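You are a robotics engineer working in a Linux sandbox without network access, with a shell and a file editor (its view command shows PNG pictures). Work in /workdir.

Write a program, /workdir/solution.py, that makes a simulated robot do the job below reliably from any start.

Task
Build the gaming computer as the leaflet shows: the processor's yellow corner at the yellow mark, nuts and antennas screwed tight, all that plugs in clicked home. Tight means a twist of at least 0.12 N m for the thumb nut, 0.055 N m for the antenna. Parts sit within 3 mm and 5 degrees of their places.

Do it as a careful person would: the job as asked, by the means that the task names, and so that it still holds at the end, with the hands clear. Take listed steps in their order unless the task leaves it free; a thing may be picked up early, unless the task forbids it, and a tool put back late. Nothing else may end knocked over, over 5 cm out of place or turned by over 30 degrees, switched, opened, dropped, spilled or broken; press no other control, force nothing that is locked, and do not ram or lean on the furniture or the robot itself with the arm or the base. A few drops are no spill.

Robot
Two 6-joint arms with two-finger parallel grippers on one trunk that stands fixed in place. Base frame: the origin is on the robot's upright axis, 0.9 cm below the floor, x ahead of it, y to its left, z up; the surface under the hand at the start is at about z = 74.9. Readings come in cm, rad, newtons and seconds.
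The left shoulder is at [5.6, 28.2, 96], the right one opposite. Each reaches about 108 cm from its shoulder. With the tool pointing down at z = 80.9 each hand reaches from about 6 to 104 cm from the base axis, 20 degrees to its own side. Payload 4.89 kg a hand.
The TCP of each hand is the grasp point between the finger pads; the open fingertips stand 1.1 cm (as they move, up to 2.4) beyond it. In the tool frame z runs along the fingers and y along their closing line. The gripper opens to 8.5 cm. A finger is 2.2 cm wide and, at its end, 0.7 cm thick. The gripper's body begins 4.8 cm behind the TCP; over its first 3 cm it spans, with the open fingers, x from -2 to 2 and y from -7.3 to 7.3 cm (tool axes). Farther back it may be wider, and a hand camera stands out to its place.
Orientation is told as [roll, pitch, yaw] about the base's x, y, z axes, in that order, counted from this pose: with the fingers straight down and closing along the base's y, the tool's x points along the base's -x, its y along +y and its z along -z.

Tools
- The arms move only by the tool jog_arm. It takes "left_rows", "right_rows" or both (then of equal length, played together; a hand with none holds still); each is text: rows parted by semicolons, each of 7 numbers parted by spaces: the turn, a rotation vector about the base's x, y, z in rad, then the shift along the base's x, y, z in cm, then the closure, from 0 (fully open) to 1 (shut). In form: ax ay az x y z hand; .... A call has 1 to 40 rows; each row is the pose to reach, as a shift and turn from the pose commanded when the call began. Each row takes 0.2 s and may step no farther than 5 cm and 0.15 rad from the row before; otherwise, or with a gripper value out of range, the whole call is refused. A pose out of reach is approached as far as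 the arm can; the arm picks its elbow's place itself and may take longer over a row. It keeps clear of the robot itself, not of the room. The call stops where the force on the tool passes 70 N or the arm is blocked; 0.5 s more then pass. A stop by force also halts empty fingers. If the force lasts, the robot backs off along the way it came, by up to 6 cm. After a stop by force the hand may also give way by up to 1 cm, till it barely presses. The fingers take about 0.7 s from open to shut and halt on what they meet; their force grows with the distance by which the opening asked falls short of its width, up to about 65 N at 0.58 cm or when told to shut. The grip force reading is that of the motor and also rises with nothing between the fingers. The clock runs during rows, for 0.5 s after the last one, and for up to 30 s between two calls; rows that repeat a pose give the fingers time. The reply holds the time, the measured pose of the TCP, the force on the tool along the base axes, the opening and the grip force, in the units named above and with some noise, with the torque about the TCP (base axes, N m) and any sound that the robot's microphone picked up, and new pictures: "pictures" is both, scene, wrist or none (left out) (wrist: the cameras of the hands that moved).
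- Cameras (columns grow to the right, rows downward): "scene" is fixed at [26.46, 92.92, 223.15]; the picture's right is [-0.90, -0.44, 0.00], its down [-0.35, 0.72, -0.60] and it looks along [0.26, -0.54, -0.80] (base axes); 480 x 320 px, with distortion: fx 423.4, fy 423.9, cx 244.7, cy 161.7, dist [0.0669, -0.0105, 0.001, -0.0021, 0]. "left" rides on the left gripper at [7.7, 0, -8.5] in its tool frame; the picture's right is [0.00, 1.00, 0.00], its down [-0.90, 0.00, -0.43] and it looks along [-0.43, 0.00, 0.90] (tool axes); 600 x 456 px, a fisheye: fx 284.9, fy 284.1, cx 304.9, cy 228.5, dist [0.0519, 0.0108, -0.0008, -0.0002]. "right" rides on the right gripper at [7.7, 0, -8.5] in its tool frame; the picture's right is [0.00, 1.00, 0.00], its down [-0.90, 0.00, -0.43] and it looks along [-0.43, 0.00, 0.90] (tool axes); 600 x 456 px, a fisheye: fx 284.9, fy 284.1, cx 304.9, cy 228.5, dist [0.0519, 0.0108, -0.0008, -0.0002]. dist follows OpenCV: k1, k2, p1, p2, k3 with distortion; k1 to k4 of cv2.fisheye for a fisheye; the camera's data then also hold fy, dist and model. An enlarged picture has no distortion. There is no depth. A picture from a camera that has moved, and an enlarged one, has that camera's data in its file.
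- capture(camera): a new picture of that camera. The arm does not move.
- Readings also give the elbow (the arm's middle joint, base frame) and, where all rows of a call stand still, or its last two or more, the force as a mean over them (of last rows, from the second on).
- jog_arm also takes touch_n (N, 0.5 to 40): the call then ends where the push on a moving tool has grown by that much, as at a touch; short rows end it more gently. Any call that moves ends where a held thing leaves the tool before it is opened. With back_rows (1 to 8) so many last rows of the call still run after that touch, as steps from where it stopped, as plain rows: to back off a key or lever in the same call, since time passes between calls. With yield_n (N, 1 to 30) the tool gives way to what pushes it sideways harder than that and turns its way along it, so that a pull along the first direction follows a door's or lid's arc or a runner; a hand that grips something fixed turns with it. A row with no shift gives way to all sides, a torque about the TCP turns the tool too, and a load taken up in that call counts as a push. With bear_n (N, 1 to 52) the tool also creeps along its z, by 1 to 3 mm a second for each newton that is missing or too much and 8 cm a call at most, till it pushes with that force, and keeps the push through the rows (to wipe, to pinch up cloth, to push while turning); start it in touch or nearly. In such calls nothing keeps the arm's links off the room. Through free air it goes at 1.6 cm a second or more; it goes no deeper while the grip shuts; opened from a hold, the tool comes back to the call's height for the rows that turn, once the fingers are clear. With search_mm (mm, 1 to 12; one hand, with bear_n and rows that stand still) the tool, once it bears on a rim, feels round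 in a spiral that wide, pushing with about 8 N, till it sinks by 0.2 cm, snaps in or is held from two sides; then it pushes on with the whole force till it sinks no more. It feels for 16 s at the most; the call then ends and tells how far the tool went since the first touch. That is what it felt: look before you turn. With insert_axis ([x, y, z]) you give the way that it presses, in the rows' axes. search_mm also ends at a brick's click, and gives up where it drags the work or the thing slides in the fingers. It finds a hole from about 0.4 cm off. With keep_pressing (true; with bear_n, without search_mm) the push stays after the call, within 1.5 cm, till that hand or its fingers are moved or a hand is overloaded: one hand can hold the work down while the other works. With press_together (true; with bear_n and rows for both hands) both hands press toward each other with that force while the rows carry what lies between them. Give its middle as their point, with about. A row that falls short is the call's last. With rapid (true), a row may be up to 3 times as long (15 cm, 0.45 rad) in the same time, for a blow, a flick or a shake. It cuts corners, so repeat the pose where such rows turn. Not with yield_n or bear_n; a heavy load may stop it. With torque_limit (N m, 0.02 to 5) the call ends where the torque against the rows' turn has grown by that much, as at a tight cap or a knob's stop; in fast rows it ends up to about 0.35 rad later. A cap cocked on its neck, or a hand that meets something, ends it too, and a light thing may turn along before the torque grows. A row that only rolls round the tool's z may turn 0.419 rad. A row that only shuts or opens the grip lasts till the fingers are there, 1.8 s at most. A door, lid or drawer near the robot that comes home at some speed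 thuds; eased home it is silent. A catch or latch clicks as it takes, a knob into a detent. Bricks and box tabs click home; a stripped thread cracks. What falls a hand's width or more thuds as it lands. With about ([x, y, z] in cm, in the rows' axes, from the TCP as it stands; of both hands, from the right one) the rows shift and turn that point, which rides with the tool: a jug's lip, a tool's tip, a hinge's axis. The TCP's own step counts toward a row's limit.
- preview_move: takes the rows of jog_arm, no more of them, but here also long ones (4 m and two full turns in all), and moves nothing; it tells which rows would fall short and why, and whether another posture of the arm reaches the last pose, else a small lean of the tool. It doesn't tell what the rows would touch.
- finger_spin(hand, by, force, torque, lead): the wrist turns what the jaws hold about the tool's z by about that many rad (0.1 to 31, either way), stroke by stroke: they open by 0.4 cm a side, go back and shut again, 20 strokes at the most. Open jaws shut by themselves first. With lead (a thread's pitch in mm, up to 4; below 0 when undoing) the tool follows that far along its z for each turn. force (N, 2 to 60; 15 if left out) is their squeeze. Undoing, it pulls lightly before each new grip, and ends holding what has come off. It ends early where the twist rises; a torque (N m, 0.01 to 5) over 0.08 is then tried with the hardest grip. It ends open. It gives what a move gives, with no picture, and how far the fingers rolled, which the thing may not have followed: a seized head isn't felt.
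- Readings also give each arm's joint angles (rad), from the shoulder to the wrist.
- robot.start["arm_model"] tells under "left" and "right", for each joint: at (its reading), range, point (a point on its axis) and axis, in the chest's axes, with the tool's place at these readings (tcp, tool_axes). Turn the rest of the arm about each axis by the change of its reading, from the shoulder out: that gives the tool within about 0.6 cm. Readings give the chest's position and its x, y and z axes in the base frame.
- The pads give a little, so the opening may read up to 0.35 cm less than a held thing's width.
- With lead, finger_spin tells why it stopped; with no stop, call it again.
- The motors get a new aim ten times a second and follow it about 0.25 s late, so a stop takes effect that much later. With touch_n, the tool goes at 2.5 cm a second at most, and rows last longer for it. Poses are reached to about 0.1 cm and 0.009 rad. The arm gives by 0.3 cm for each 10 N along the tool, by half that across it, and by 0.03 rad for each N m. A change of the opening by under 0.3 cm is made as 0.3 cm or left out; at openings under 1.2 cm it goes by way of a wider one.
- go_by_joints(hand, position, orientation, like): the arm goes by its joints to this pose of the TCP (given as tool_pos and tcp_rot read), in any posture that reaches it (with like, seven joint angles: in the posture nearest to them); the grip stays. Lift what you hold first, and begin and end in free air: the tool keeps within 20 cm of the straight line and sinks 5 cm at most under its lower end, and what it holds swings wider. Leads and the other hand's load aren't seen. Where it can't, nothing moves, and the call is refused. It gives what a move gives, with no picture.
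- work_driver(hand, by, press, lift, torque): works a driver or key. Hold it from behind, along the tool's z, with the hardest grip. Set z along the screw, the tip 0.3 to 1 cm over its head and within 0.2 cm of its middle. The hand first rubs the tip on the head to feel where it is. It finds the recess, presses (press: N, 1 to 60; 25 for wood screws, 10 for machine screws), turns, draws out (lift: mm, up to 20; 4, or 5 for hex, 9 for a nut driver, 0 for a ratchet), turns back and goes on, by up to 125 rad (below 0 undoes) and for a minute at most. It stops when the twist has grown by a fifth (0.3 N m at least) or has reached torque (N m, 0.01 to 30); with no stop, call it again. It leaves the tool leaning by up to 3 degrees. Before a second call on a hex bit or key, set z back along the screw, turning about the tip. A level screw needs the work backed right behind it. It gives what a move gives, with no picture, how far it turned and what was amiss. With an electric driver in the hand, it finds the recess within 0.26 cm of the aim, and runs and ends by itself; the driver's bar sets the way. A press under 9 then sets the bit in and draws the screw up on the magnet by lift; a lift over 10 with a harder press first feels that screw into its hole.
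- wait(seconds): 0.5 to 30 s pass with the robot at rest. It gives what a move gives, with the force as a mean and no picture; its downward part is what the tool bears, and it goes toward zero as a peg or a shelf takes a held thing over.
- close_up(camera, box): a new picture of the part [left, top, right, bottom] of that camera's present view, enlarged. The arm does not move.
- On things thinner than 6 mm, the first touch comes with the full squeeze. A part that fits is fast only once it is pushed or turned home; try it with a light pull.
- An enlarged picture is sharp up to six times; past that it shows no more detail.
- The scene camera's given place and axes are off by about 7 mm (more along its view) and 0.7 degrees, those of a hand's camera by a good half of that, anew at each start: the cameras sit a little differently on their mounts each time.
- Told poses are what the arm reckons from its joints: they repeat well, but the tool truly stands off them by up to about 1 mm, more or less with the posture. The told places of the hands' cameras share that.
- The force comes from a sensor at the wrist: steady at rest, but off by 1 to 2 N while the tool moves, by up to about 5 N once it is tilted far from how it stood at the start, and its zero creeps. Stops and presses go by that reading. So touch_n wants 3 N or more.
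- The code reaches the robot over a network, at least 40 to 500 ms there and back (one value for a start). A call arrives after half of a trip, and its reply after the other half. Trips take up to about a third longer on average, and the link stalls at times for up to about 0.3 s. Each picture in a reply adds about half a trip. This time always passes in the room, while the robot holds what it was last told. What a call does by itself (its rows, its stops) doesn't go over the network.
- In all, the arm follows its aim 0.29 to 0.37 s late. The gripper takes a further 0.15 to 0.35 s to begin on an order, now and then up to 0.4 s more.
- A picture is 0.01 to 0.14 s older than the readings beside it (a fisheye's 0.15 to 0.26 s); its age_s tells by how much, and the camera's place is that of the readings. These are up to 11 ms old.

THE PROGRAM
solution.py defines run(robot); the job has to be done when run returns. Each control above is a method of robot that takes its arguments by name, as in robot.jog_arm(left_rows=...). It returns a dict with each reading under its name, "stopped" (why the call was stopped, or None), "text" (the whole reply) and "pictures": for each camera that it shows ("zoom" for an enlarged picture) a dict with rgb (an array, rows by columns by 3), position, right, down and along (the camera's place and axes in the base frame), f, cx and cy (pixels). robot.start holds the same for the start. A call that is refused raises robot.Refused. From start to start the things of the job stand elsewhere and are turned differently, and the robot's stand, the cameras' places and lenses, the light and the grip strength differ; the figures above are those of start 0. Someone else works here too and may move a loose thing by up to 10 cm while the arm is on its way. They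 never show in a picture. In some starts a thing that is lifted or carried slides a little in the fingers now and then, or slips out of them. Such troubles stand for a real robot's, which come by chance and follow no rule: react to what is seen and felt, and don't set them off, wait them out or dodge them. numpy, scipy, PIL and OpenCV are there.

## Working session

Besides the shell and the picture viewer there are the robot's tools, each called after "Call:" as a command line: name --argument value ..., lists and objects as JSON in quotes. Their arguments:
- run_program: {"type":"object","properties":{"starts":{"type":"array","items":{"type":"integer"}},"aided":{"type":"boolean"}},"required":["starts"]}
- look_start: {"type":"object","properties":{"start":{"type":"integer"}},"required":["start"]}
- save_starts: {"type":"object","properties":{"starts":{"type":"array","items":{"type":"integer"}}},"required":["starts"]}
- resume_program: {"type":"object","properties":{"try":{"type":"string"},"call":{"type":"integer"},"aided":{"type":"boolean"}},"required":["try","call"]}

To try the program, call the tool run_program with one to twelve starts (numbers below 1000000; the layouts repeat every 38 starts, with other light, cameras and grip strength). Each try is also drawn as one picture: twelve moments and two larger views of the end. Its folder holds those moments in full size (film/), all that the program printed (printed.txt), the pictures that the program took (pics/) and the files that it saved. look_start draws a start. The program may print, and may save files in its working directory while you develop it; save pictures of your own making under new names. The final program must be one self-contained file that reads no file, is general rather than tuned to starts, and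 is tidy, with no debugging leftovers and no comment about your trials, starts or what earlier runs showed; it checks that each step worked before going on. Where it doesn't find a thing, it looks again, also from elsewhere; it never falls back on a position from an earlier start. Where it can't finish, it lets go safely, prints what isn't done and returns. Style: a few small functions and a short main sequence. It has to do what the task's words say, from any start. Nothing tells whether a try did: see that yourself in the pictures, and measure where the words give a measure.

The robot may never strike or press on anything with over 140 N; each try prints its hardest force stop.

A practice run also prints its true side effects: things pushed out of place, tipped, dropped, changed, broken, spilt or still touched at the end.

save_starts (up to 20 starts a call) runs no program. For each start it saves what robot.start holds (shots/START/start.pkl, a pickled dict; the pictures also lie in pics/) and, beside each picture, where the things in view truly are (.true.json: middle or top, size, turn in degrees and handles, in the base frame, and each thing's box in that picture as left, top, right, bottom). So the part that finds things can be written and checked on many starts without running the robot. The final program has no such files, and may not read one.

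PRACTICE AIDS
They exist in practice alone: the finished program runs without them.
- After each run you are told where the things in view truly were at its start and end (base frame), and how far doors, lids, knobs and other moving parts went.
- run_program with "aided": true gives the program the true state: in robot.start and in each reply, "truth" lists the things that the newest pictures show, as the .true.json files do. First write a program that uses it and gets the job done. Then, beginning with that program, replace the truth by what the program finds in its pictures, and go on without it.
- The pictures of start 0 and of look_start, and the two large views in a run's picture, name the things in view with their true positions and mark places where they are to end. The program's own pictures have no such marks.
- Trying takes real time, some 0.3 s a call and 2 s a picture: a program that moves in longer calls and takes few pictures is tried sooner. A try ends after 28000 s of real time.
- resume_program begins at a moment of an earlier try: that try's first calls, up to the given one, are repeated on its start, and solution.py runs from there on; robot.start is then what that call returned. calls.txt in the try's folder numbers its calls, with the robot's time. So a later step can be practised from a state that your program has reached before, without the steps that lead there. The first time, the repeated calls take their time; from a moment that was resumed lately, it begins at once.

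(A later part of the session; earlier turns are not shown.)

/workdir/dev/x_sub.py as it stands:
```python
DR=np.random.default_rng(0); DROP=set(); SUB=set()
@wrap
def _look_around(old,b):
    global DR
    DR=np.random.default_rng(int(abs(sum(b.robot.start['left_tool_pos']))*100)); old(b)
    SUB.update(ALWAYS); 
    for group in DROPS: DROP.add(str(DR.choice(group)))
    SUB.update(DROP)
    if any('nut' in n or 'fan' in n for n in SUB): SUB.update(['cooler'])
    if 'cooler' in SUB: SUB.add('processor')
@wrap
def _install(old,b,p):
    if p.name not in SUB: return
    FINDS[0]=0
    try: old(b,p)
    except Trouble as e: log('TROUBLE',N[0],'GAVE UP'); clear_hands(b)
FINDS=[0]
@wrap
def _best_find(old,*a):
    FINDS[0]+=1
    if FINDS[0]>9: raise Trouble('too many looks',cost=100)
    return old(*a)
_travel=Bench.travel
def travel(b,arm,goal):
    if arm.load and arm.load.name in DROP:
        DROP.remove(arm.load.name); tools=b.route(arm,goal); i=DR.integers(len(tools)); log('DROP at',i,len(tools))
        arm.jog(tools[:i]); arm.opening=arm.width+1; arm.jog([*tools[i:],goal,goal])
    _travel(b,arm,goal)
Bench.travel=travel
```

Call:
run_program --starts '[0,5,9,14,17,18,21,22,23,24,25,7]' --aided true

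```text
start 0: the program ran to its end; ended at 869 s after 330 calls; force stops 0; side effects: none; picture: runs/020_start0/film.png
truly, at the start (base frame, cm): computer frame middle [77.7, 2.2, 77.2], turned -90.0 degrees; processor middle [71.6, 38.6, 76.4], turned -93.0 degrees; cooler middle [75.4, 27.0, 77.0], turned -92.0 degrees; thumb nut middle [77.4, 40.4, 77.5], turned -93.0 degrees; cooler fan middle [88.0, 29.7, 76.1], turned -92.0 degrees; antenna middle [90.3, 39.9, 79.6], turned -93.0 degrees; thumb nut middle [77.2, 35.9, 77.5], turned -93.0 degrees; cooler fan middle [87.7, 22.9, 76.1], turned -92.0 degrees; antenna middle [90.2, 35.4, 79.6], turned -93.0 degrees; small heat sink middle [83.8, 37.8, 76.1], turned -93.0 degrees; memory stick middle [76.6, -19.7, 77.3], turned -88.0 degrees; memory stick middle [76.7, -23.6, 77.3], turned -88.0 degrees; power module middle [71.0, -35.4, 77.0], turned -88.0 degrees; sound card middle [74.8, -35.3, 77.8], turned -88.0 degrees; graphics card middle [95.2, -20.1, 78.5], turned -104.0 degrees; purple drive middle [78.8, -34.7, 80.3], turned -88.0 degrees
truly, at the end (base frame, cm): computer frame middle [77.7, 2.2, 77.2], turned -90.0 degrees; processor middle [81.3, 9.9, 77.4], turned -90.0 degrees; cooler middle [81.3, 9.9, 79.4], turned -89.0 degrees; thumb nut middle [77.4, 40.4, 77.5], turned -93.0 degrees; cooler fan middle [88.0, 29.7, 76.1], turned -92.0 degrees; antenna middle [90.3, 39.9, 79.6], turned -93.0 degrees; thumb nut middle [81.3, 14.9, 80.4], turned -1.0 degrees; cooler fan middle [87.7, 22.9, 76.1], turned -92.0 degrees; antenna middle [90.2, 35.4, 79.6], turned -92.0 degrees; small heat sink middle [72.7, 10.7, 77.9], turned -90.0 degrees; memory stick middle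 [80.2, 1.4, 78.9], turned -90.0 degrees; memory stick middle [80.2, -1.4, 78.9], turned -90.0 degrees; power module middle [71.0, -35.4, 77.0], turned -88.0 degrees; sound card middle [74.8, -35.3, 77.8], turned -88.0 degrees; graphics card middle [68.9, 10.5, 80.3], turned -90.0 degrees; purple drive middle [78.8, -34.7, 80.3], turned -88.0 degrees
Trying the first thumb nut again: it slipped out of the fingers
The computer is built.

start 5: the program ran to its end; ended at 1022 s after 360 calls; force stops 0; side effects: none; picture: runs/020_start5/film.png
truly, at the start (base frame, cm): computer frame middle [81.8, 3.2, 75.3], turned 177.0 degrees; processor middle [71.9, 46.4, 74.5], turned -93.0 degrees; cooler middle [75.5, 34.7, 75.2], turned -93.0 degrees; thumb nut middle [77.7, 48.0, 75.6], turned -93.0 degrees; cooler fan middle [88.1, 37.2, 74.2], turned -93.0 degrees; antenna middle [90.6, 47.3, 77.8], turned -93.0 degrees; thumb nut middle [77.5, 43.5, 75.6], turned -93.0 degrees; cooler fan middle [87.7, 30.5, 74.2], turned -93.0 degrees; antenna middle [90.4, 42.8, 77.8], turned -93.0 degrees; small heat sink middle [84.1, 45.4, 74.2], turned -93.0 degrees; memory stick middle [80.0, -15.8, 75.4], turned -89.0 degrees; memory stick middle [80.1, -19.8, 75.4], turned -89.0 degrees; power module middle [74.4, -31.6, 75.2], turned -89.0 degrees; sound card middle [78.2, -31.5, 76.0], turned -89.0 degrees; graphics card middle [93.8, -22.6, 76.9], turned -89.0 degrees; purple drive middle [82.2, -30.9, 78.4], turned -89.0 degrees
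truly, at the end (base frame, cm): computer frame middle [81.6, 3.1, 75.3], turned 177.0 degrees; processor middle [89.2, -0.8, 75.6], turned 177.0 degrees; cooler middle [89.2, -0.8, 77.6], turned 177.0 degrees; thumb nut middle [77.7, 48.0, 75.6], turned -93.0 degrees; cooler fan middle [88.1, 37.2, 74.2], turned -93.0 degrees; antenna middle [90.6, 47.3, 77.8], turned -93.0 degrees; thumb nut middle [77.5, 43.5, 75.6], turned -93.0 degrees; cooler fan middle [89.4, 22.8, 73.8], turned -98.0 degrees; antenna middle [90.4, 42.8, 77.8], turned -93.0 degrees; small heat sink middle [90.3, 7.7, 76.0], turned 177.0 degrees; memory stick middle [80.7, 0.6, 77.0], turned 177.0 degrees; memory stick middle [77.9, 0.7, 77.0], turned 177.0 degrees; power module middle [74.4, -31.6, 75.2], turned -89.0 degrees; sound card middle [78.2, -31.5, 76.0], turned -89.0 degrees; graphics card middle [90.3, 11.6, 78.4], turned 177.0 degrees; purple drive middle [82.2, -30.9, 78.4], turned -89.0 degrees
Trying the first fan again: it slipped out of the fingers
Trying the first fan again: the jaws did not get it
Trying the first fan again: the jaws did not get it
Trying the first fan again: the jaws did not get it
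Trying the first fan again: the jaws did not get it
Trying the first fan again: the jaws did not get it
Trying the first fan again: too many looks
The computer is built.

start 9: the program ran to its end; ended at 1002 s after 379 calls; force stops 0; side effects: none; picture: runs/020_start9/film.png
truly, at the start (base frame, cm): computer frame middle [82.9, -2.4, 76.1], turned -3.0 degrees; processor middle [73.2, 38.4, 75.3], turned -92.0 degrees; cooler middle [77.1, 27.1, 76.0], turned -92.0 degrees; thumb nut middle [78.9, 40.2, 76.4], turned -92.0 degrees; cooler fan middle [89.3, 29.9, 75.0], turned -92.0 degrees; antenna middle [91.6, 39.8, 78.5], turned -92.0 degrees; thumb nut middle [78.8, 35.8, 76.4], turned -92.0 degrees; cooler fan middle [89.1, 23.3, 75.0], turned -92.0 degrees; antenna middle [91.5, 35.4, 78.5], turned -92.0 degrees; small heat sink middle [85.2, 37.9, 75.0], turned -92.0 degrees; memory stick middle [79.0, -19.3, 76.2], turned -88.0 degrees; memory stick middle [79.1, -23.2, 76.2], turned -88.0 degrees; power module middle [73.6, -34.8, 76.0], turned -88.0 degrees; sound card middle [77.3, -34.7, 76.8], turned -88.0 degrees; graphics card middle [97.8, -29.7, 77.4], turned -110.0 degrees; purple drive middle [81.2, -34.1, 79.1], turned -88.0 degrees
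truly, at the end (base frame, cm): computer frame middle [83.5, -2.2, 76.1], turned -4.0 degrees; processor middle [76.2, 1.8, 76.3], turned -3.0 degrees; cooler middle [76.1, 1.8, 78.3], turned -3.0 degrees; thumb nut middle [78.9, 40.2, 76.4], turned -92.0 degrees; cooler fan middle [89.3, 29.9, 75.0], turned -92.0 degrees; antenna middle [91.6, 39.8, 78.5], turned -92.0 degrees; thumb nut middle [71.3, 2.1, 79.3], turned 136.0 degrees; cooler fan middle [89.1, 23.3, 75.0], turned -92.0 degrees; antenna middle [91.5, 35.4, 78.5], turned -92.0 degrees; small heat sink middle [75.0, -6.5, 76.8], turned -4.0 degrees; memory stick middle [84.5, 0.3, 77.7], turned -4.0 degrees; memory stick middle [87.2, 0.1, 77.7], turned -4.0 degrees; power module middle [73.6, -34.8, 76.0], turned -88.0 degrees; sound card middle [77.3, -34.7, 76.8], turned -88.0 degrees; graphics card middle [74.9, -10.3, 79.2], turned -4.0 degrees; purple drive middle [81.2, -34.1, 79.1], turned -88.0 degrees
Trying the first thumb nut again: it slipped out of the fingers
The computer is built.

start 14: the program ran to its end; ended at 90 s after 32 calls; force stops 0; side effects: pc2 processor is still touched; picture: runs/020_start14/film.png
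truly, at the start (base frame, cm): computer frame middle [78.6, 25.3, 75.6], turned 0.0 degrees; processor middle [63.1, 61.2, 74.8], turned -82.0 degrees; cooler middle [68.5, 51.2, 75.5], turned -82.0 degrees; thumb nut middle [68.2, 63.7, 75.9], turned -82.0 degrees; cooler fan middle [79.6, 55.7, 74.5], turned -82.0 degrees; antenna middle [80.1, 65.4, 77.9], turned -82.0 degrees; thumb nut middle [68.8, 59.6, 75.9], turned -82.0 degrees; cooler fan middle [80.4, 49.5, 74.5], turned -82.0 degrees; antenna middle [80.7, 61.2, 77.9], turned -82.0 degrees; small heat sink middle [74.4, 62.5, 74.5], turned -82.0 degrees; memory stick middle [81.3, -1.4, 75.7], turned -77.0 degrees; memory stick middle [82.1, -5.0, 75.7], turned -77.0 degrees; power module middle [79.1, -16.8, 75.5], turned -77.0 degrees; sound card middle [82.5, -16.1, 76.2], turned -77.0 degrees; graphics card middle [101.4, -0.4, 74.6], turned 106.0 degrees; purple drive middle [86.0, -14.8, 78.5], turned -77.0 degrees
truly, at the end (base frame, cm): computer frame middle [78.6, 25.3, 75.6], turned 0.0 degrees; processor middle [63.1, 61.1, 77.6], turned -82.0 degrees; cooler middle [68.5, 51.2, 75.5], turned -82.0 degrees; thumb nut middle [68.2, 63.7, 75.9], turned -82.0 degrees; cooler fan middle [79.6, 55.7, 74.5], turned -82.0 degrees; antenna middle [80.1, 65.4, 77.9], turned -82.0 degrees; thumb nut middle [68.8, 59.6, 75.9], turned -82.0 degrees; cooler fan middle [80.4, 49.5, 74.5], turned -82.0 degrees; antenna middle [80.7, 61.2, 77.9], turned -82.0 degrees; small heat sink middle [74.4, 62.5, 74.5], turned -82.0 degrees; memory stick middle [81.3, -1.4, 75.7], turned -77.0 degrees; memory stick middle [82.1, -5.0, 75.7], turned -77.0 degrees; power module middle [79.1, -16.8, 75.5],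 turned -77.0 degrees; sound card middle [82.5, -16.1, 76.2], turned -77.0 degrees; graphics card middle [101.4, -0.4, 74.6], turned 106.0 degrees; purple drive middle [86.0, -14.8, 78.5], turned -77.0 degrees
^^^^^^^^^^^^^^^^^^
  File "solution.py", line 1660, in line_up
    hover(bench, arm, over(0))
    ~~~~~^^^^^^^^^^^^^^^^^^^^^
  File "solution.py", line 1551, in hover
    bench.travel(arm, arm.above(tool, max(bench.frame.pose[2, 3] + 12 - low[:, 2].min(), 7)))
    ~~~~~~~~~~~~^^^^^^^^^^^^^^^^^^^^^^^^^^^^^^^^^^^^^^^^^^^^^^^^^^^^^^^^^^^^^^^^^^^^^^^^^^^^^
  File "solution.py", line 2015, in travel
    arm.jog(tools[:i]); arm.opening=arm.width+1; arm.jog([*tools[i:],goal,goal])
    ~~~~~~~^^^^^^^^^^^
  File "solution.py", line 1927, in jog
    r=_jog(a,tools,**k); e=(a.tool-tools[-1])[:3,3]
                                   ~~~~~^^^^
IndexError: index -1 is out of bounds for axis 0 with size 0

start 17: the program ran to its end; ended at 1133 s after 307 calls; force stops 0; side effects: none; picture: runs/020_start17/film.png
truly, at the start (base frame, cm): computer frame middle [81.6, 6.9, 75.4], turned -158.0 degrees; processor middle [64.3, 39.9, 74.6], turned -77.0 degrees; cooler middle [70.7, 30.3, 75.3], turned -77.0 degrees; thumb nut middle [69.2, 42.9, 75.7], turned -77.0 degrees; cooler fan middle [81.4, 35.9, 74.3], turned -77.0 degrees; antenna middle [81.1, 45.7, 77.7], turned -77.0 degrees; thumb nut middle [70.2, 38.8, 75.7], turned -77.0 degrees; cooler fan middle [82.9, 29.7, 74.3], turned -77.0 degrees; antenna middle [82.0, 41.5, 77.7], turned -77.0 degrees; small heat sink middle [75.6, 42.3, 74.3], turned -77.0 degrees; memory stick middle [83.5, -21.2, 75.5], turned -73.0 degrees; memory stick middle [84.7, -24.8, 75.5], turned -73.0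 degrees; power module middle [82.6, -37.0, 75.3], turned -73.0 degrees; sound card middle [86.0, -35.9, 76.0], turned -73.0 degrees; graphics card middle [108.5, -27.9, 74.4], turned 84.0 degrees; purple drive middle [89.4, -34.4, 78.3], turned -73.0 degrees
truly, at the end (base frame, cm): computer frame middle [81.6, 7.0, 75.4], turned -158.0 degrees; processor middle [89.7, 6.7, 75.7], turned -157.0 degrees; cooler middle [89.8, 6.6, 77.5], turned -158.0 degrees; thumb nut middle [69.2, 42.9, 75.7], turned -77.0 degrees; cooler fan middle [81.4, 35.9, 74.3], turned -77.0 degrees; antenna middle [81.1, 45.7, 77.7], turned -77.0 degrees; thumb nut middle [70.2, 38.8, 75.7], turned -77.0 degrees; cooler fan middle [82.9, 29.7, 74.3], turned -77.0 degrees; antenna middle [82.0, 41.5, 77.7], turned -77.0 degrees; small heat sink middle [87.2, 14.4, 76.0], turned -157.0 degrees; memory stick middle [81.9, 4.5, 77.0], turned -158.0 degrees; memory stick middle [79.4, 3.4, 77.0], turned -158.0 degrees; power module middle [82.6, -37.0, 75.3], turned -73.0 degrees; sound card middle [86.0, -35.9, 76.0], turned -73.0 degrees; graphics card middle [107.7, -24.2, 74.4], turned 82.0 degrees; purple drive middle [89.4, -34.4, 78.3], turned -73.0 degrees
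Trying the cooler again: it slipped out of the fingers
Trying the graphics card again: no way to take it to its seat was found
Trying the graphics card again: no way to take it to its seat was found
Trying the graphics card again: no way to take it to its seat was found
Trying the graphics card again: no way to take it to its seat was found
Trying the graphics card again: no way to take it to its seat was found
Trying the graphics card again: no way to take it to its seat was found
Trying the graphics card again: no way to take it to its seat was found
Trying the graphics card again: no way to take it to its seat was found
Trying the graphics card again: too many looks
The computer is built.

start 18: the program ran to its end; ended at 540 s after 234 calls; force stops 1, the hardest at 70 N; side effects: none; picture: runs/020_start18/film.png
truly, at the start (base frame, cm): computer frame middle [84.1, 1.2, 76.1], turned -141.0 degrees; processor middle [75.0, 39.7, 75.2], turned -88.0 degrees; cooler middle [79.9, 28.1, 75.9], turned -88.0 degrees; thumb nut middle [80.8, 42.0, 76.4], turned -88.0 degrees; cooler fan middle [92.6, 32.0, 74.9], turned -88.0 degrees; antenna middle [94.2, 42.6, 78.6], turned -88.0 degrees; thumb nut middle [81.0, 37.4, 76.4], turned -88.0 degrees; cooler fan middle [92.9, 25.0, 74.9], turned -88.0 degrees; antenna middle [94.4, 38.0, 78.6], turned -88.0 degrees; small heat sink middle [87.6, 40.0, 74.9], turned -88.0 degrees; memory stick middle [82.5, -23.2, 76.2], turned -88.0 degrees; memory stick middle [82.7, -27.3, 76.2], turned -88.0 degrees; power module middle [77.0, -39.5, 75.9], turned -88.0 degrees; sound card middle [80.9, -39.4, 76.8], turned -88.0 degrees; graphics card middle [96.9, -30.0, 77.7], turned -88.0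 degrees; purple drive middle [85.0, -38.7, 79.3], turned -88.0 degrees
truly, at the end (base frame, cm): computer frame middle [84.1, 0.8, 76.1], turned -142.0 degrees; processor middle [92.7, 2.8, 76.3], turned -142.0 degrees; cooler middle [79.9, 28.1, 75.9], turned -88.0 degrees; thumb nut middle [80.8, 42.1, 76.4], turned -88.0 degrees; cooler fan middle [92.6, 32.0, 74.9], turned -88.0 degrees; antenna middle [94.2, 42.7, 78.6], turned -88.0 degrees; thumb nut middle [81.0, 37.4, 76.4], turned -88.0 degrees; cooler fan middle [92.9, 25.0, 74.9], turned -88.0 degrees; antenna middle [94.4, 38.1, 78.6], turned -88.0 degrees; small heat sink middle [87.8, 10.2, 76.8], turned -142.0 degrees; memory stick middle [85.1, -1.8, 77.8], turned -142.0 degrees; memory stick middle [82.8, -3.6, 77.8], turned -142.0 degrees; power module middle [77.0, -39.5, 75.9], turned -88.0 degrees; sound card middle [80.9, -39.4, 76.8], turned -88.0 degrees; graphics card middle [85.2, 13.3, 79.3], turned -142.0 degrees; purple drive middle [85.0, -38.7, 79.3], turned -88.0 degrees
Trying the processor again: it slipped out of the fingers
Trying the second memory stick again: it does not go into its seat
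The computer is built.

start 21: the program ran to its end; ended at 583 s after 245 calls; force stops 0; side effects: none; picture: runs/020_start21/film.png
truly, at the start (base frame, cm): computer frame middle [89.0, -7.7, 76.7], turned 71.0 degrees; processor middle [81.1, 32.4, 75.9], turned -101.0 degrees; cooler middle [83.0, 21.2, 76.5], turned -101.0 degrees; thumb nut middle [86.7, 33.2, 77.0], turned -101.0 degrees; cooler fan middle [94.9, 21.9, 75.6], turned -101.0 degrees; antenna middle [98.5, 30.8, 79.0], turned -101.0 degrees; thumb nut middle [85.9, 29.1, 77.0], turned -101.0 degrees; cooler fan middle [93.7, 15.8, 75.6], turned -101.0 degrees; antenna middle [97.7, 26.8, 79.0], turned -101.0 degrees; small heat sink middle [92.3, 30.0, 75.6], turned -101.0 degrees; memory stick middle [75.3, -30.6, 76.8], turned -98.0 degrees; memory stick middle [74.8, -34.3, 76.8], turned -98.0 degrees; power module middle [67.8, -44.2, 76.5], turned -98.0 degrees; sound card middle [71.2, -44.7, 77.3], turned -98.0 degrees; graphics card middle [97.2, -37.9, 75.7], turned 96.0 degrees; purple drive middle [75.0, -44.7, 79.6], turned -98.0 degrees
truly, at the end (base frame, cm): computer frame middle [88.9, -7.7, 76.7], turned 71.0 degrees; processor middle [83.5, -13.4, 76.9], turned 71.0 degrees; cooler middle [83.0, 21.2, 76.5], turned -101.0 degrees; thumb nut middle [86.7, 33.2, 77.0], turned -101.0 degrees; cooler fan middle [94.9, 21.9, 75.6], turned -101.0 degrees; antenna middle [98.5, 30.8, 79.0], turned -101.0 degrees; thumb nut middle [85.9, 29.1, 77.0], turned -101.0 degrees; cooler fan middle [93.7, 15.8, 75.6], turned -101.0 degrees; antenna middle [97.7, 26.8, 79.0], turned -101.0 degrees; small heat sink middle [90.7, -16.6, 77.3], turned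 -109.0 degrees; memory stick middle [86.9, -6.2, 78.2], turned 71.0 degrees; memory stick middle [87.7, -3.8, 78.2], turned 71.0 degrees; power module middle [67.8, -44.2, 76.5], turned -98.0 degrees; sound card middle [71.2, -44.7, 77.3], turned -98.0 degrees; graphics card middle [94.2, -17.6, 79.6], turned 71.0 degrees; purple drive middle [75.0, -44.7, 79.6], turned -98.0 degrees
Trying the processor again: it slipped out of the fingers
The computer is built.

start 22: the program ran to its end; ended at 1136 s after 375 calls; force stops 0; side effects: none; picture: runs/020_start22/film.png
truly, at the start (base frame, cm): computer frame middle [76.6, 8.9, 77.0], turned -70.0 degrees; processor middle [63.3, 44.8, 76.1], turned -76.0 degrees; cooler middle [70.0, 35.0, 76.8], turned -76.0 degrees; thumb nut middle [68.3, 48.0, 77.2], turned -76.0 degrees; cooler fan middle [80.9, 41.0, 75.8], turned -76.0 degrees; antenna middle [80.4, 51.0, 79.3], turned -76.0 degrees; thumb nut middle [69.3, 43.8, 77.2], turned -76.0 degrees; cooler fan middle [82.5, 34.7, 75.8], turned -76.0 degrees; antenna middle [81.4, 46.8, 79.3], turned -76.0 degrees; small heat sink middle [74.8, 47.4, 75.8], turned -76.0 degrees; memory stick middle [81.2, -15.7, 77.0], turned -64.0 degrees; memory stick middle [82.8, -19.2, 77.0], turned -64.0 degrees; power module middle [82.6, -31.8, 76.8], turned -64.0 degrees; sound card middle [85.8, -30.2, 77.6], turned -64.0 degrees; graphics card middle [104.8, -11.7, 75.9], turned -49.0 degrees; purple drive middle [89.1, -28.1, 79.9], turned -64.0 degrees
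truly, at the end (base frame, cm): computer frame middle [76.6, 8.9, 77.0], turned -70.0 degrees; processor middle [77.3, 17.1, 77.2], turned -71.0 degrees; cooler middle [77.3, 17.1, 79.1], turned -70.0 degrees; thumb nut middle [68.3, 48.0, 77.2], turned -76.0 degrees; cooler fan middle [80.9, 41.0, 75.8], turned -76.0 degrees; antenna middle [80.4, 51.0, 79.3], turned -76.0 degrees; thumb nut middle [72.4, 36.6, 77.2], turned -91.0 degrees; cooler fan middle [82.5, 34.7, 75.8], turned -76.0 degrees; antenna middle [81.4, 46.8, 79.3], turned -76.0 degrees; small heat sink middle [69.3, 14.9, 77.6], turned -70.0 degrees; memory stick middle [79.2, 9.0, 78.5], turned -70.0 degrees; memory stick middle [80.2, 6.5, 78.5], turned -70.0 degrees; power module middle [82.6, -31.8, 76.8], turned -64.0 degrees; sound card middle [85.9, -30.2, 77.6], turned -64.0 degrees; graphics card middle [110.6, -18.0, 75.9], turned -24.0 degrees; purple drive middle [89.1, -28.2, 79.9], turned -64.0 degrees
Trying the first thumb nut again: it slipped out of the fingers
Trying the first thumb nut again: too many looks
Trying the graphics card again: the fingers met something on the way to it
Trying the graphics card again: the fingers met something on the way to it
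Trying the graphics card again: the fingers met something on the way to it
Trying the graphics card again: the fingers met something on the way to it
Trying the graphics card again: the fingers met something on the way to it
Trying the graphics card again: the fingers met something on the way to it
Trying the graphics card again: too many looks
The computer is built.

start 23: the program ran to its end; ended at 712 s after 205 calls; force stops 0; side effects: none; picture: runs/020_start23/film.png
truly, at the start (base frame, cm): computer frame middle [78.5, 2.5, 77.2], turned 90.0 degrees; processor middle [67.1, 41.9, 76.3], turned -87.0 degrees; cooler middle [71.7, 31.0, 77.0], turned -87.0 degrees; thumb nut middle [72.6, 44.1, 77.5], turned -87.0 degrees; cooler fan middle [83.6, 34.7, 76.1], turned -87.0 degrees; antenna middle [85.1, 44.6, 79.5], turned -87.0 degrees; thumb nut middle [72.8, 39.8, 77.5], turned -87.0 degrees; cooler fan middle [83.9, 28.2, 76.1], turned -87.0 degrees; antenna middle [85.3, 40.3, 79.5], turned -87.0 degrees; small heat sink middle [79.0, 42.2, 76.1], turned -87.0 degrees; memory stick middle [82.2, -20.1, 77.3], turned -79.0 degrees; memory stick middle [82.9, -23.9, 77.3], turned -79.0 degrees; power module middle [79.4, -36.1, 77.0], turned -79.0 degrees; sound card middle [83.0, -35.4, 77.8], turned -79.0 degrees; graphics card middle [103.0, -17.9, 76.1], turned 113.0 degrees; purple drive middle [86.7, -34.1, 80.2], turned -79.0 degrees
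truly, at the end (base frame, cm): computer frame middle [78.8, 2.4, 77.2], turned 90.0 degrees; processor middle [75.4, -5.1, 77.4], turned -90.0 degrees; cooler middle [71.7, 31.0, 77.0], turned -87.0 degrees; thumb nut middle [72.6, 44.1, 77.5], turned -87.0 degrees; cooler fan middle [83.6, 34.7, 76.1], turned -87.0 degrees; antenna middle [85.1, 44.6, 79.5], turned -87.0 degrees; thumb nut middle [72.8, 39.8, 77.5], turned -87.0 degrees; cooler fan middle [83.9, 28.2, 76.1], turned -87.0 degrees; antenna middle [85.3, 40.3, 79.5], turned -87.0 degrees; small heat sink middle [83.6, -5.8, 77.8], turned 90.0 degrees; memory stick middle [75.5, 1.4, 78.3], turned -90.0 degrees; memory stick middle [82.9, -23.9, 77.3], turned -79.0 degrees; power module middle [79.4, -36.1, 77.0], turned -79.0 degrees; sound card middle [83.0, -35.4, 77.8], turned -79.0 degrees; graphics card middle [103.0, -17.9, 76.1], turned 113.0 degrees; purple drive middle [86.7, -34.1, 80.2], turned -79.0 degrees
Trying the processor again: it slipped out of the fingers
Trying the first memory stick again: it slipped out of the fingers
Trying the first memory stick again: the first memory stick is not where it was
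bench.arms, steep, np.array([places[-1] for places, _, _ in tries])), []
                  ~~~~~~~~~~^^^^^^^^^^^^^^^^^^^^^^^^^^^^^^^^^^^^^^^^^^^^^^^^^^^^^^^^^^^^^^^^^^^^^
  File "solution.py", line 1486, in reach_left
    return np.max([arm.spare(pose(3 * Z) @ tools).reshape(len(places), -1).max(1) for arm in arms], 0)
                   ~~~~~~~~~~~~~~~~~~~~~~~~~~~~~~~~~~~~~~~~~~~~~~~~~~~~~~~~~~~^^^
    return umr_maximum(a, axis, None, out, keepdims, initial, where)
ValueError: zero-size array to reduction operation maximum which has no identity

start 24: the program ran to its end; ended at 190 s after 85 calls; force stops 0; side effects: pc2 fan2 is still touched; picture: runs/020_start24/film.png
truly, at the start (base frame, cm): computer frame middle [81.2, -8.6, 75.5], turned 76.0 degrees; processor middle [79.6, 32.2, 74.6], turned -105.0 degrees; cooler middle [80.8, 19.8, 75.4], turned -105.0 degrees; thumb nut middle [85.8, 32.6, 75.8], turned -105.0 degrees; cooler fan middle [93.9, 19.8, 74.3], turned -105.0 degrees; antenna middle [98.5, 29.2, 78.0], turned -105.0 degrees; thumb nut middle [84.6, 28.2, 75.8], turned -105.0 degrees; cooler fan middle [92.1, 13.2, 74.3], turned -105.0 degrees; antenna middle [97.3, 24.8, 78.0], turned -105.0 degrees; small heat sink middle [91.6, 28.8, 74.3], turned -105.0 degrees; memory stick middle [72.0, -29.1, 75.6], turned -102.0 degrees; memory stick middle [71.2, -33.1, 75.6], turned -102.0 degrees; power module middle [62.9, -43.4, 75.4], turned -102.0 degrees; sound card middle [66.6, -44.2, 76.2], turned -102.0 degrees; graphics card middle [88.5, -49.3, 75.0], turned -102.0 degrees; purple drive middle [70.7, -44.5, 78.6], turned -102.0 degrees
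truly, at the end (base frame, cm): computer frame middle [81.3, -8.6, 75.5], turned 76.0 degrees; processor middle [75.8, -15.3, 75.8], turned 76.0 degrees; cooler middle [75.9, -15.3, 77.8], turned 76.0 degrees; thumb nut middle [85.8, 32.6, 75.8], turned -105.0 degrees; cooler fan middle [93.9, 19.8, 74.3], turned -105.0 degrees; antenna middle [98.5, 29.2, 78.0], turned -105.0 degrees; thumb nut middle [84.6, 28.2, 75.8], turned -105.0 degrees; cooler fan middle [92.0, 13.2, 77.3], turned -105.0 degrees; antenna middle [97.3, 24.8, 78.0], turned -105.0 degrees; small heat sink middle [91.6, 28.8, 74.3], turned -105.0 degrees; memory stick middle [72.0, -29.1, 75.6], turned -102.0 degrees; memory stick middle [71.2, -33.1, 75.6], turned -102.0 degrees; power module middle [62.9, -43.4, 75.4], turned -102.0 degrees; sound card middle [66.6, -44.2, 76.2], turned -102.0 degrees; graphics card middle [88.5, -49.3, 75.0], turned -102.0 degrees; purple drive middle [70.7, -44.5, 78.6], turned -102.0 degrees
Trying the cooler again: it has slid in the fingers
^^^^^^^^^^^^^^^^^^
  File "solution.py", line 1660, in line_up
    hover(bench, arm, over(0))
    ~~~~~^^^^^^^^^^^^^^^^^^^^^
  File "solution.py", line 1551, in hover
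    bench.travel(arm, arm.above(tool, max(bench.frame.pose[2, 3] + 12 - low[:, 2].min(), 7)))
    ~~~~~~~~~~~~^^^^^^^^^^^^^^^^^^^^^^^^^^^^^^^^^^^^^^^^^^^^^^^^^^^^^^^^^^^^^^^^^^^^^^^^^^^^^
  File "solution.py", line 2015, in travel
    arm.jog(tools[:i]); arm.opening=arm.width+1; arm.jog([*tools[i:],goal,goal])
    ~~~~~~~^^^^^^^^^^^
  File "solution.py", line 1927, in jog
    r=_jog(a,tools,**k); e=(a.tool-tools[-1])[:3,3]
                                   ~~~~~^^^^
IndexError: index -1 is out of bounds for axis 0 with size 0

start 25: the program ran to its end; ended at 988 s after 291 calls; force stops 0; side effects: none; picture: runs/020_start25/film.png
truly, at the start (base frame, cm): computer frame middle [82.0, -16.1, 76.3], turned 77.0 degrees; processor middle [78.2, 25.9, 75.4], turned -102.0 degrees; cooler middle [80.0, 13.2, 76.1], turned -102.0 degrees; thumb nut middle [84.5, 26.7, 76.6], turned -102.0 degrees; cooler fan middle [93.6, 13.8, 75.0], turned -102.0 degrees; antenna middle [97.9, 23.8, 78.8], turned -102.0 degrees; thumb nut middle [83.5, 22.1, 76.6], turned -102.0 degrees; cooler fan middle [92.1, 6.8, 75.0], turned -102.0 degrees; antenna middle [96.9, 19.2, 78.8], turned -102.0 degrees; small heat sink middle [90.7, 23.0, 75.0], turned -102.0 degrees; memory stick middle [70.1, -35.4, 76.4], turned -102.0 degrees; memory stick middle [69.2, -39.5, 76.4], turned -102.0 degrees; power module middle [60.5, -50.2, 76.1], turned -102.0 degrees; sound card middle [64.3, -51.0, 76.9], turned -102.0 degrees; graphics card middle [86.6, -53.9, 77.6], turned -85.0 degrees; purple drive middle [68.6, -51.4, 79.5], turned -102.0 degrees
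truly, at the end (base frame, cm): computer frame middle [82.2, -16.0, 76.3], turned 77.0 degrees; processor middle [77.8, 11.0, 78.2], turned -156.0 degrees; cooler middle [80.0, 13.2, 76.1], turned -102.0 degrees; thumb nut middle [84.5, 26.7, 76.6], turned -102.0 degrees; cooler fan middle [93.6, 13.8, 75.0], turned -102.0 degrees; antenna middle [97.9, 23.8, 78.8], turned -102.0 degrees; thumb nut middle [83.5, 22.1, 76.6], turned -102.0 degrees; cooler fan middle [92.1, 6.8, 75.0], turned -102.0 degrees; antenna middle [96.9, 19.2, 78.8], turned -102.0 degrees; small heat sink middle [85.3, -25.9, 76.9], turned 77.0 degrees; memory stick middle [79.7, -14.6, 78.0], turned 77.0 degrees; memory stick middle [80.4, -11.7, 78.0], turned 77.0 degrees; power module middle [60.5, -50.2, 76.1], turned -102.0 degrees; sound card middle [64.3, -51.0, 76.9], turned -102.0 degrees; graphics card middle [89.3, -26.6, 79.5], turned 77.0 degrees; purple drive middle [68.6, -51.4, 79.5], turned -102.0 degrees
Trying the processor again: it slipped out of the fingers
Trying the processor again: no way to take it to its seat was found
Trying the processor again: no way to take it to its seat was found
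Trying the processor again: no way to take it to its seat was found
Trying the processor again: the processor is not where it was
Trying the processor again: too many looks
The computer is built.

start 7: the program ran to its end; ended at 891 s after 312 calls; force stops 0; side effects: none; picture: runs/020_start7/film.png
truly, at the start (base frame, cm): computer frame middle [74.7, 20.0, 75.5], turned 134.0 degrees; processor middle [62.0, 59.8, 74.6], turned -86.0 degrees; cooler middle [67.0, 48.6, 75.3], turned -86.0 degrees; thumb nut middle [67.7, 62.2, 75.8], turned -86.0 degrees; cooler fan middle [79.3, 52.7, 74.3], turned -86.0 degrees; antenna middle [80.7, 63.0, 77.9], turned -86.0 degrees; thumb nut middle [68.0, 57.7, 75.8], turned -86.0 degrees; cooler fan middle [79.7, 45.9, 74.3], turned -86.0 degrees; antenna middle [80.9, 58.5, 77.9], turned -86.0 degrees; small heat sink middle [74.3, 60.4, 74.3], turned -86.0 degrees; memory stick middle [77.2, -2.8, 75.6], turned -80.0 degrees; memory stick middle [77.8, -6.8, 75.6], turned -80.0 degrees; power module middle [74.0, -19.3, 75.3], turned -80.0 degrees; sound card middle [77.7, -18.7, 76.1], turned -80.0 degrees; graphics card middle [101.7, -12.1, 74.3], turned -83.0 degrees; purple drive middle [81.6, -17.5, 78.6], turned -80.0 degrees
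truly, at the end (base frame, cm): computer frame middle [74.7, 20.0, 75.5], turned 134.0 degrees; processor middle [77.5, 11.8, 75.7], turned 134.0 degrees; cooler middle [77.4, 11.9, 77.7], turned 134.0 degrees; thumb nut middle [67.7, 62.2, 75.8], turned -86.0 degrees; cooler fan middle [79.3, 52.7, 74.3], turned -86.0 degrees; antenna middle [80.7, 63.0, 77.9], turned -86.0 degrees; thumb nut middle [68.0, 57.7, 75.8], turned -86.0 degrees; cooler fan middle [79.7, 45.9, 74.3], turned -86.0 degrees; antenna middle [80.9, 58.5, 77.9], turned -86.0 degrees; small heat sink middle [84.2, 17.3, 76.1], turned 134.0 degrees; memory stick middle [72.3, 18.8, 77.1], turned 134.0 degrees; memory stick middle [70.3, 20.8, 77.1], turned 134.0 degrees; power module middle [74.0, -19.3, 75.3], turned -80.0 degrees; sound card middle [77.7, -18.7, 76.1], turned -80.0 degrees; graphics card middle [86.9, 20.2, 78.6], turned 134.0 degrees; purple drive middle [81.6, -17.5, 78.6], turned -80.0 degrees
Trying the cooler again: it slipped out of the fingers
Trying the cooler again: it has slid in the fingers
The computer is built.
```

```bash
cd /workdir; sed -i 's/        arm.jog(tools\[:i\]);/        arm.jog(tools[:i+1]);/' dev/x_sub.py; python dev/brief.py runs/020_* | sed 's/ p1 h[-0-9.]*//g; s/-mount/m/g; s/ o\[[0-9]\+\.[^]]*\]//g' | grep -v '^$' | cut -c1-330
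```

```text
## runs/020_start0
proce 24: Lm-1. p8 h.04 o[.04 .02 0.]
coole 47: Lm-1. p8 h.03 o[.01 .04 .01]
nut 70: Lm-1. **80 it slipped out of the fingers; S95 S103 Lm-1. p8 h.44 o[.07 .32 0.] 1 1 2 0 0 -2 2 1 -1 0 1 -1 26 26 o[.02 .02 0.]
sink 177: Lm-1. p8 SNAP h-.06 o[.04 .02 .01]
stick 200: Rm-1. p8 h.12 p25 h.11 p38 SNAP h.02
stick 226: Rm-.97 A(.10 .08) p8 h.18 p25 h.17 p38 h.15 p52 SNAP h.04 o[.24 .27 .02]
card 255: S61 S75 S66 S77 S23 Rm-.87 A(.80 .79) p8 h.14 p25 h.09 p38 SNAP h.01 o[.08 .05 .01]
key 306: Rm-1. p8 SNAP h.19 o[.02 .13 .02] 869s
## runs/020_start14
proce 24: Lm-1. **^^^^^^ File "solution.py", line 2015, in travel arm.jog(tools[:i]); arm.opening=arm.width+1; arm.jog([*tools[i:],goal,goal]) ~~~~~~~^^^^^^^^^^^ File "solution.py", line 1927, in jog r=_jog(a,tools,**k); e=(a.tool-tools[-1])[:3,3] ~~~~~^^^^ IndexError: index -1 is out of bounds for axis 0 with size 0; 90s
## runs/020_start17
proce 24: Lm-.99 p8 h.23 o[.04 .04 .01]
coole 47: Lm-.99 **57 it slipped out of the fingers; S57 S39 S46 S51 S32 S38 S83 S86 Lm-.99 p8 h.05 o[.07 .04 0.]
sink 114: Lm-1. p8 h.07 p8 h.06 p25 SNAP h-.04 o[.08 .03 .01]
stick 139: Rm-1. A(.94 .97) p8 h.15 p25 SNAP h.06 o[.09 .04 .01]
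stick 167: Rm-.99 A(.91 .95) p8 h.15 p25 SNAP h.04 o[.04 .03 .01]
card 194: S89 S100 R-push S95 S91 **221 no way to take it to its seat wa; S100 S89 **229 no way to take it to its seat wa; S95 S96 **237 no way to take it to its seat wa; S94 S95 **246 no way to take it to its seat wa; S95 S95 **254 no way to take it to its seat wa; S99 S104 **263 no way to take it to its seat wa; S86 S99 **271 
key 280: Rm-1. p8 h.7 p8 h.66 p25 h.45 p38 SNAP h.07 o[.07 -.1 .02] 1133s
## runs/020_start18
proce 24: L-set_d-1. THUD **34 it slipped out of the fingers; S91 S122 Rm-.92 p8 h.01 o[.02 .04 0.]
sink 68: Lm-1. p8 SNAP h-.12 o[.05 .04 0.]
stick 92: Rm-1. A(.92 .92) p8 h.55 p8 h.52 p25 SNAP h.06 o[.12 .1 .02]
stick 121: Rm-1. A(.76 .78) p8 h.67 p8 h.68 p25 h.62 p25s h.38 **147 it does not go into its seat; Rm-1. A(.88 .86) p8 h.67 p8 h.57 p25 SNAP h.16 o[.11 .07 .03]
card 167: S67 S85 Rm-.92 A(.66 .66) p8 h.15 p25 h.13 p38 SNAP h.04 o[.07 .03 .01]
key 207: Rm-1. p8 h.79 p8 h.71 p25 h.51 p38 SNAP h.01 o[.02 -.12 0.] 540s
## runs/020_start21
proce 24: L-set_d-1. THUD **34 it slipped out of the fingers; S119 S113 L-set_d-.71 Rm-1. p8 h.03 o[.03 .06 .01]
sink 82: Lm-.79 p8 h.09 p8 h.08 p25 h.02 p25s h.07 p38 h0. p52 SNAP h-.13 o[.02 -.04 0.]
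stick 111: Rm-1. A(.12 .15) p8 SNAP h-.01 o[.15 .13 .03]
stick 138: Rm-.99 p8 SNAP h-0. o[.01 .02 0.]
card 161: S87 S97 R-hand_0. L-hand_0. Rm-.97 A(.24 .20) p8 h.15 p25 h.14 p38 h.1 p52 SNAP h.03 o[.04 .07 0.]
key 221: Rm-.97 p8 SNAP h.1 o[.04 .03 .01] 583s
## runs/020_start22
proce 24: Lm-1. p8 h-.05 o[.04 -.01 .01]
coole 47: Lm-1. p8 h.08 o[.05 .04 0.]
nut 70: Lm-1. **80 it slipped out of the fingers; S41 S30 S22 S36 S26 S28 S33 S24 S17 S38 **122 too many looks; **122 GAVE UP;
sink 123: Lm-1. p8 h.12 p8 h.12 p25 h.11 p25s SNAP h.03 o[.03 .03 .01]
stick 149: Rm-.99 p8 h.1 p25 SNAP h-.01 o[.02 .05 .01]
stick 174: Rm-.99 A(.00 .87) p8 h.08 p25 SNAP h-.02 o[.04 .01 0.]
card 201: S93 S120 R-push S98 S101 R-push S98 S103 R-push S99 S110 R-hand_0. **268 the fingers met something on the; S96 S97 R-hand_0. **284 the fingers met something on the; S99 S97 R-hand_0. **300 the fingers met something on the; S94 S97 R-hand_0. **316 the fingers met something on the; S95 S112 R-hand_0. **333 the fingers me
key 350: Rm-.99 p8 h.36 p25 SNAP h-.05 o[.02 -.06 .06] 1136s
## runs/020_start23
proce 24: Lm-1. THUD **34 it slipped out of the fingers; S77 S59 S100 S109 L-push S93 S108 L-hand_.79 Rm-1. p8 h.04 o[.02 .08 .01]
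sink 105: Lm-.99 p8 h.04 p8 h.03 p25 h.01 p25s h.05 p38 SNAP h-.1 o[.04 .06 .01]
## runs/020_start24
proce 24: Lm-1. p8 h.07 o[.04 .06 .01]
coole 47: Lm-.99 A(.27 .56) **61 it has slid in the fingers; Lm-.99 p8 h.11 o[.06 .06 .01]
fan 76: Lm-1. **^^^^^^ File "solution.py", line 2015, in travel arm.jog(tools[:i]); arm.opening=arm.width+1; arm.jog([*tools[i:],goal,goal]) ~~~~~~~^^^^^^^^^^^ File "solution.py", line 1927, in jog r=_jog(a,tools,**k); e=(a.tool-tools[-1])[:3,3] ~~~~~^^^^ IndexError: index -1 is out of bounds for axis 0 with size 0; 190s
## runs/020_start25
proce 24: L-set_d-1. **34 it slipped out of the fingers; S65 S60 S62 S81 **51 no way to take it to its seat was; S49 S52 S62 S75 **67 no way to take it to its seat was; S51 S84 **75 no way to take it to its seat was; S53 S69 S72 S83 L-hand_.87 **97 is not where it was; S55 S44 S82 S65 **114 too many looks; **114 GAVE UP;
sink 115: L-set_d-1. Rm-1. p8 h-.03 p8 h-.04 p25 SNAP h-.13 o[.04 -.02 .01]
stick 155: Rm-1. A(.02 .05) p8 h.51 p8 h.4 p25 SNAP h-.01 o[.01 .01 .01]
stick 183: Rm-1. A(.12 .09) p8 h.54 p8 h.34 p25 SNAP h.03 o[.01 -0. .01]
card 211: S72 S67 S61 S74 S91 S73 Rm-1. p8 h.19 p25 h.08 p38 h.07 p52 SNAP h-.03 o[.04 -.01 .01]
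key 265: Rm-1. p8 h.73 p8 h.49 p25 SNAP h.09 o[.01 .03 0.] 988s
## runs/020_start5
proce 24: Lm-.99 p8 h.02 o[.04 .09 .01]
coole 47: Lm-.92 p8 h.11 o[.05 .03 0.]
fan 70: Lm-.97 **80 it slipped out of the fingers; S68 S72 S54 S56 S59 S77 L-hand_.99 **116 the jaws did not get it; S74 S50 S63 S65 S95 S78 L-hand_.92 **150 the jaws did not get it; S65 S77 L-hand_.92 **168 the jaws did not get it; S69 S66 L-hand_.92 **186 the jaws did not get it; S71 S78 L-hand_.92 **204 the jaws did not get i
sink 205: Lm-.97 p8 h.07 p8 h.07 p25 h.05 p25s h.1 p38 h.06 p52 SNAP h-.06 o[.03 -.01 .01]
stick 233: Rm-1. A(.03 .05) p8 SNAP h.03 o[.02 .02 .01]
stick 260: Rm-.97 A(.03 .04) p8 h.11 p25 SNAP h.01 o[.01 .03 0.]
card 287: S78 S64 S78 S76 Rm-.79 A(.61 .60) p8 h.13 p25 h.09 p38 h.08 p52 SNAP h-.08 o[.09 -.01 .01]
key 335: Rm-1. p8 h.39 p25 SNAP h.03 o[.04 .01 0.] 1022s
## runs/020_start7
proce 24: Lm-1. p8 h.01 o[.02 .1 0.]
coole 47: Lm-1. **57 it slipped out of the fingers; S26 S38 S44 S24 S22 S35 S35 S82 S90 Lm-1. A(.59 .60) **109 it has slid in the fingers; Lm-1. p8 h.03 o[.08 .06 .01]
sink 124: Lm-1. p8 h.08 p8 h.07 p25 h.06 p25s h.17 p38 h.13 p52 SNAP h-.16 o[.01 .03 .01]
stick 152: Lm-1. A(.00 .91) p8 SNAP h.05 o[.12 .11 .03]
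stick 178: Lm-1. A(.04 .02) p8 h.16 p25 SNAP h.08 o[.02 .03 .01]
card 205: S85 S99 R-push S88 S89 R-push S92 S94 R-hand_0. Lm-1. A(.95 .93) p8 h.16 p25 SNAP h.07 o[.03 .07 .01]
key 287: Lm-1. p8 h.62 p25 SNAP h.05 o[.02 0. .01] 891s
## runs/020_start9
proce 24: Lm-1. p8 h0. o[.02 .09 .01]
coole 47: Lm-1. p8 h.03 o[.05 .06 .01]
nut 70: Lm-1. **80 it slipped out of the fingers; S24 S26 S18 S74 S118 Lm-1. p8 h.3 o[.07 .27 0.] 1 0 2 -2 -1 0 1 1 -1 4 1 6 4 9 26 26 o[.02 .02 0.]
sink 196: Lm-1. p8 h.09 p8 h.09 p25 h.07 p25s h.03 p38 h-.33 o[.05 .17 .01] p20 p36 p52 SNAP p1 o[.01 .03 .01]
stick 234: Rm-1. A(.05 .06) p8 h.1 p25 SNAP h-0. o[.01 .03 .01]
stick 262: Rm-.97 A(.15 .09) p8 h.14 p25 SNAP h.05
card 289: S64 S72 S76 S74 S59 S74 Rm-.87 p8 h.1 p25 h.09 p38 h.08 o[.05 .18 .01] p20 p36 SNAP p1 o[.1 .07 .01]
key 352: Rm-.87 p8 h.61 p25 h.36 p38 SNAP h-.01 o[.02 .11 0.] 1002s
```

```bash
cd /workdir && python dev/brief.py runs/019_* | grep "^sink\|^##" | sed 's/ p1 h[-0-9.]*//g; s/-mount/m/g' | cut -c1-260 | paste - - | cut -c9-; awk '/===== heat sink/{f=1} f' runs/019_start14/log.txt | grep "bear_n" | head -14 | cut -c1-150;  awk '/===== heat sink/{f=1} f' runs/020_start9/log.txt | grep "bear_n" | head -10 | cut -c1-150
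```

```text
019_start0	sink 304: Lm-1. p8 SNAP h-.01 o[.04 .03 .01]
019_start13	sink 330: Lm-1. p8 SNAP h-.03 o[.06 .08 .01]
019_start14	sink 403: Lm-1. p8 h.04 p25 h.01 p38 h-.35 o[.02 .12 .01] p20 p36 p52 p52 p1 o[.01 .11 .01] Lm-1. p8 h.01 p25 h-.03 p38 h-.38 o[.02 .11 .01] p20 p36 p52 p52 p1 o[.01 .12 .01] Lm-1. p8 h.01 p25 h-.03 p38 h-.35 o[.03 .09 .01] p20 p36 p52 p52 p1 o[.01 .12 0.] Lm-
019_start17	sink 425: L-push S87 S96 o[38.4 -1.6 .99] L-push S80 S91 o[40.89 -1.68 1.47] L-push S82 S117 o[42.96 -1.69 1.05] L-push S95 S114 o[44.77 -1.68 .94] L-push S95 S130 o[44.44 -1.72 .96] L-push S89 S112 o[44.65 -1.74 1.15] L-push S86 S121 o[44.13 -1.69 1.06] L-pus
019_start18	sink 380: Lm-1. p8 SNAP h-.02 o[.06 .04 0.]
019_start2	sink 297: Lm-.99 p8 h.1 p25 h.09 p38 h.08 p52 SNAP h-.02 o[.05 .09 .01]
019_start21	sink 342: L-set_d-1. Rm-1. p8 h.08 p25 h.07 p38 h.06 p52 h.05 o[.01 .11 .01] p20 p36 p52 p52 p1 o[.02 .1 .01] Rm-1. p8 h-.01 p25 h-.03 p38 h-.04 p52 SNAP h-.15 o[.03 .02 0.]
019_start22	sink 327: Lm-1. p8 h.08 p25 SNAP h-.03 o[.04 .03 .01]
019_start23	sink 285: Lm-.99 p8 h.1 p25 h.07 p38 h.06 p52 SNAP h-.01 o[.07 .06 0.]
019_start24	sink 630: L-set_d-1. Rm-1. p8 h.08 p25 SNAP h-.03 o[.01 .02 .01]
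019_start5	sink 342: Lm-.99 p8 h.07 p25 h.05 p38 h.04 p52 h.04 o[.06 .1 .01] p20 p36 p52 SNAP p1 o[.03 .02 .01]
019_start9	sink 339: Lm-1. p8 h.11 p25 h.08 p38 h-.23 o[.07 .16 .01] p20 p36 p52 SNAP p1 o[.01 .01 0.]
420 1247s l 6 bear_n=8 [71. 20.64 78.43] F [-2.1 1.2 7.] Mz .05 w 3.15 36.6 
421 1249s l 6 bear_n=25 [71.02 20.63 78.4] F [-7.2 2.6 23.9] Mz .05 w 3.15 37.1 
422 1252s l 6 bear_n=38 [71.01 20.63 78.04] F [-11.4 3.9 37.3] Mz .0 w 3.15 36.4 
423 1254s l 6 bear_n=1.5 [70.98 20.64 78.06] F [-.8 1.3 1.] Mz .04 w 3.15 37.2 
432 1272s l 6 bear_n=20 [71.02 20.71 79.41] F [-5.9 2.7 20.3] Mz .01 w .0 27.1 
433 1274s l 6 bear_n=36 [71.02 20.71 79.4] F [-11.1 4.4 36.] Mz -.03 w .0 27.1 
434 1276s l 6 bear_n=52 [71.02 20.72 79.38] F [-15.6 5.4 51.] Mz -.08 w .0 26.9 
435 1278s l 6 bear_n=52 [71.02 20.71 79.38] F [-16.3 5.3 53.1] Mz -.09 w .0 26.5 
436 1280s l 6 bear_n=1.5 [71. 20.7 79.43] F [-1.4 1.4 1.1] Mz .04 w .0 27.4 
457 1308s l 6 bear_n=8 [70.99 20.63 78.41] F [-3.4 1.5 8.6] Mz .06 w 3.15 37.4 
458 1310s l 6 bear_n=25 [71. 20.63 78.37] F [-8.2 3.2 25.6] Mz .04 w 3.15 36.6 
459 1313s l 6 bear_n=38 [71.01 20.58 78.02] F [-11.4 .7 39.] Mz .0 w 3.15 37.2 
460 1315s l 6 bear_n=1.5 [70.99 20.59 78.04] F [-.1 .7 .2] Mz .05 w 3.15 36.5 
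469 1328s l 6 bear_n=20 [70.94 20.7 79.4] F [-6.2 1.9 18.3] Mz .05 w .0 26.9 
213 625s l 6 bear_n=8 [74.35 -6.71 78.86] F [-2.4 1. 7.9] Mz .02 w 3.32 39.7 
214 630s l 24 bear_n=8 [74.41 -6.77 78.86] F [-1.6 -.1 7.3] Mz .02 w 3.32 39.8 
215 632s l 6 bear_n=25 [74.41 -6.78 78.84] F [-6.1 .8 23.7] Mz .09 w 3.32 39.3 
216 649s l 6 bear_n=25 search_mm=3 [74.53 -6.51 78.8] F [-4.6 -2. 7.1] Mz .05 w 3.32 39.6 {'first touch': [.12, .27, -.01]}
217 651s l 6 bear_n=38 [74.64 -6.57 78.44] F [-7.3 .6 35.9] Mz .05 w 3.32 39.5 
218 652s l 6 bear_n=1.5 [74.62 -6.54 78.47] F [-2. -3. .2] Mz .03 w 3.32 39.0 
227 668s l 6 bear_n=20 [74.62 -6.67 79.85] F [-4.1 .4 19.1] Mz .04 w .0 29.6 
228 670s l 6 bear_n=36 [74.62 -6.69 79.84] F [-8.9 2.7 35.9] Mz .13 w .0 29.7 
229 672s l 6 bear_n=52 [74.72 -6.71 79.74] F [-10.2 4.1 51.2] Mz .14 w .0 29.7 {'heard': 'snap'}
230 674s l 6 bear_n=1.5 [74.65 -6.63 79.77] F [1.2 -1. 2.8] Mz .01 w .0 32.0 
```

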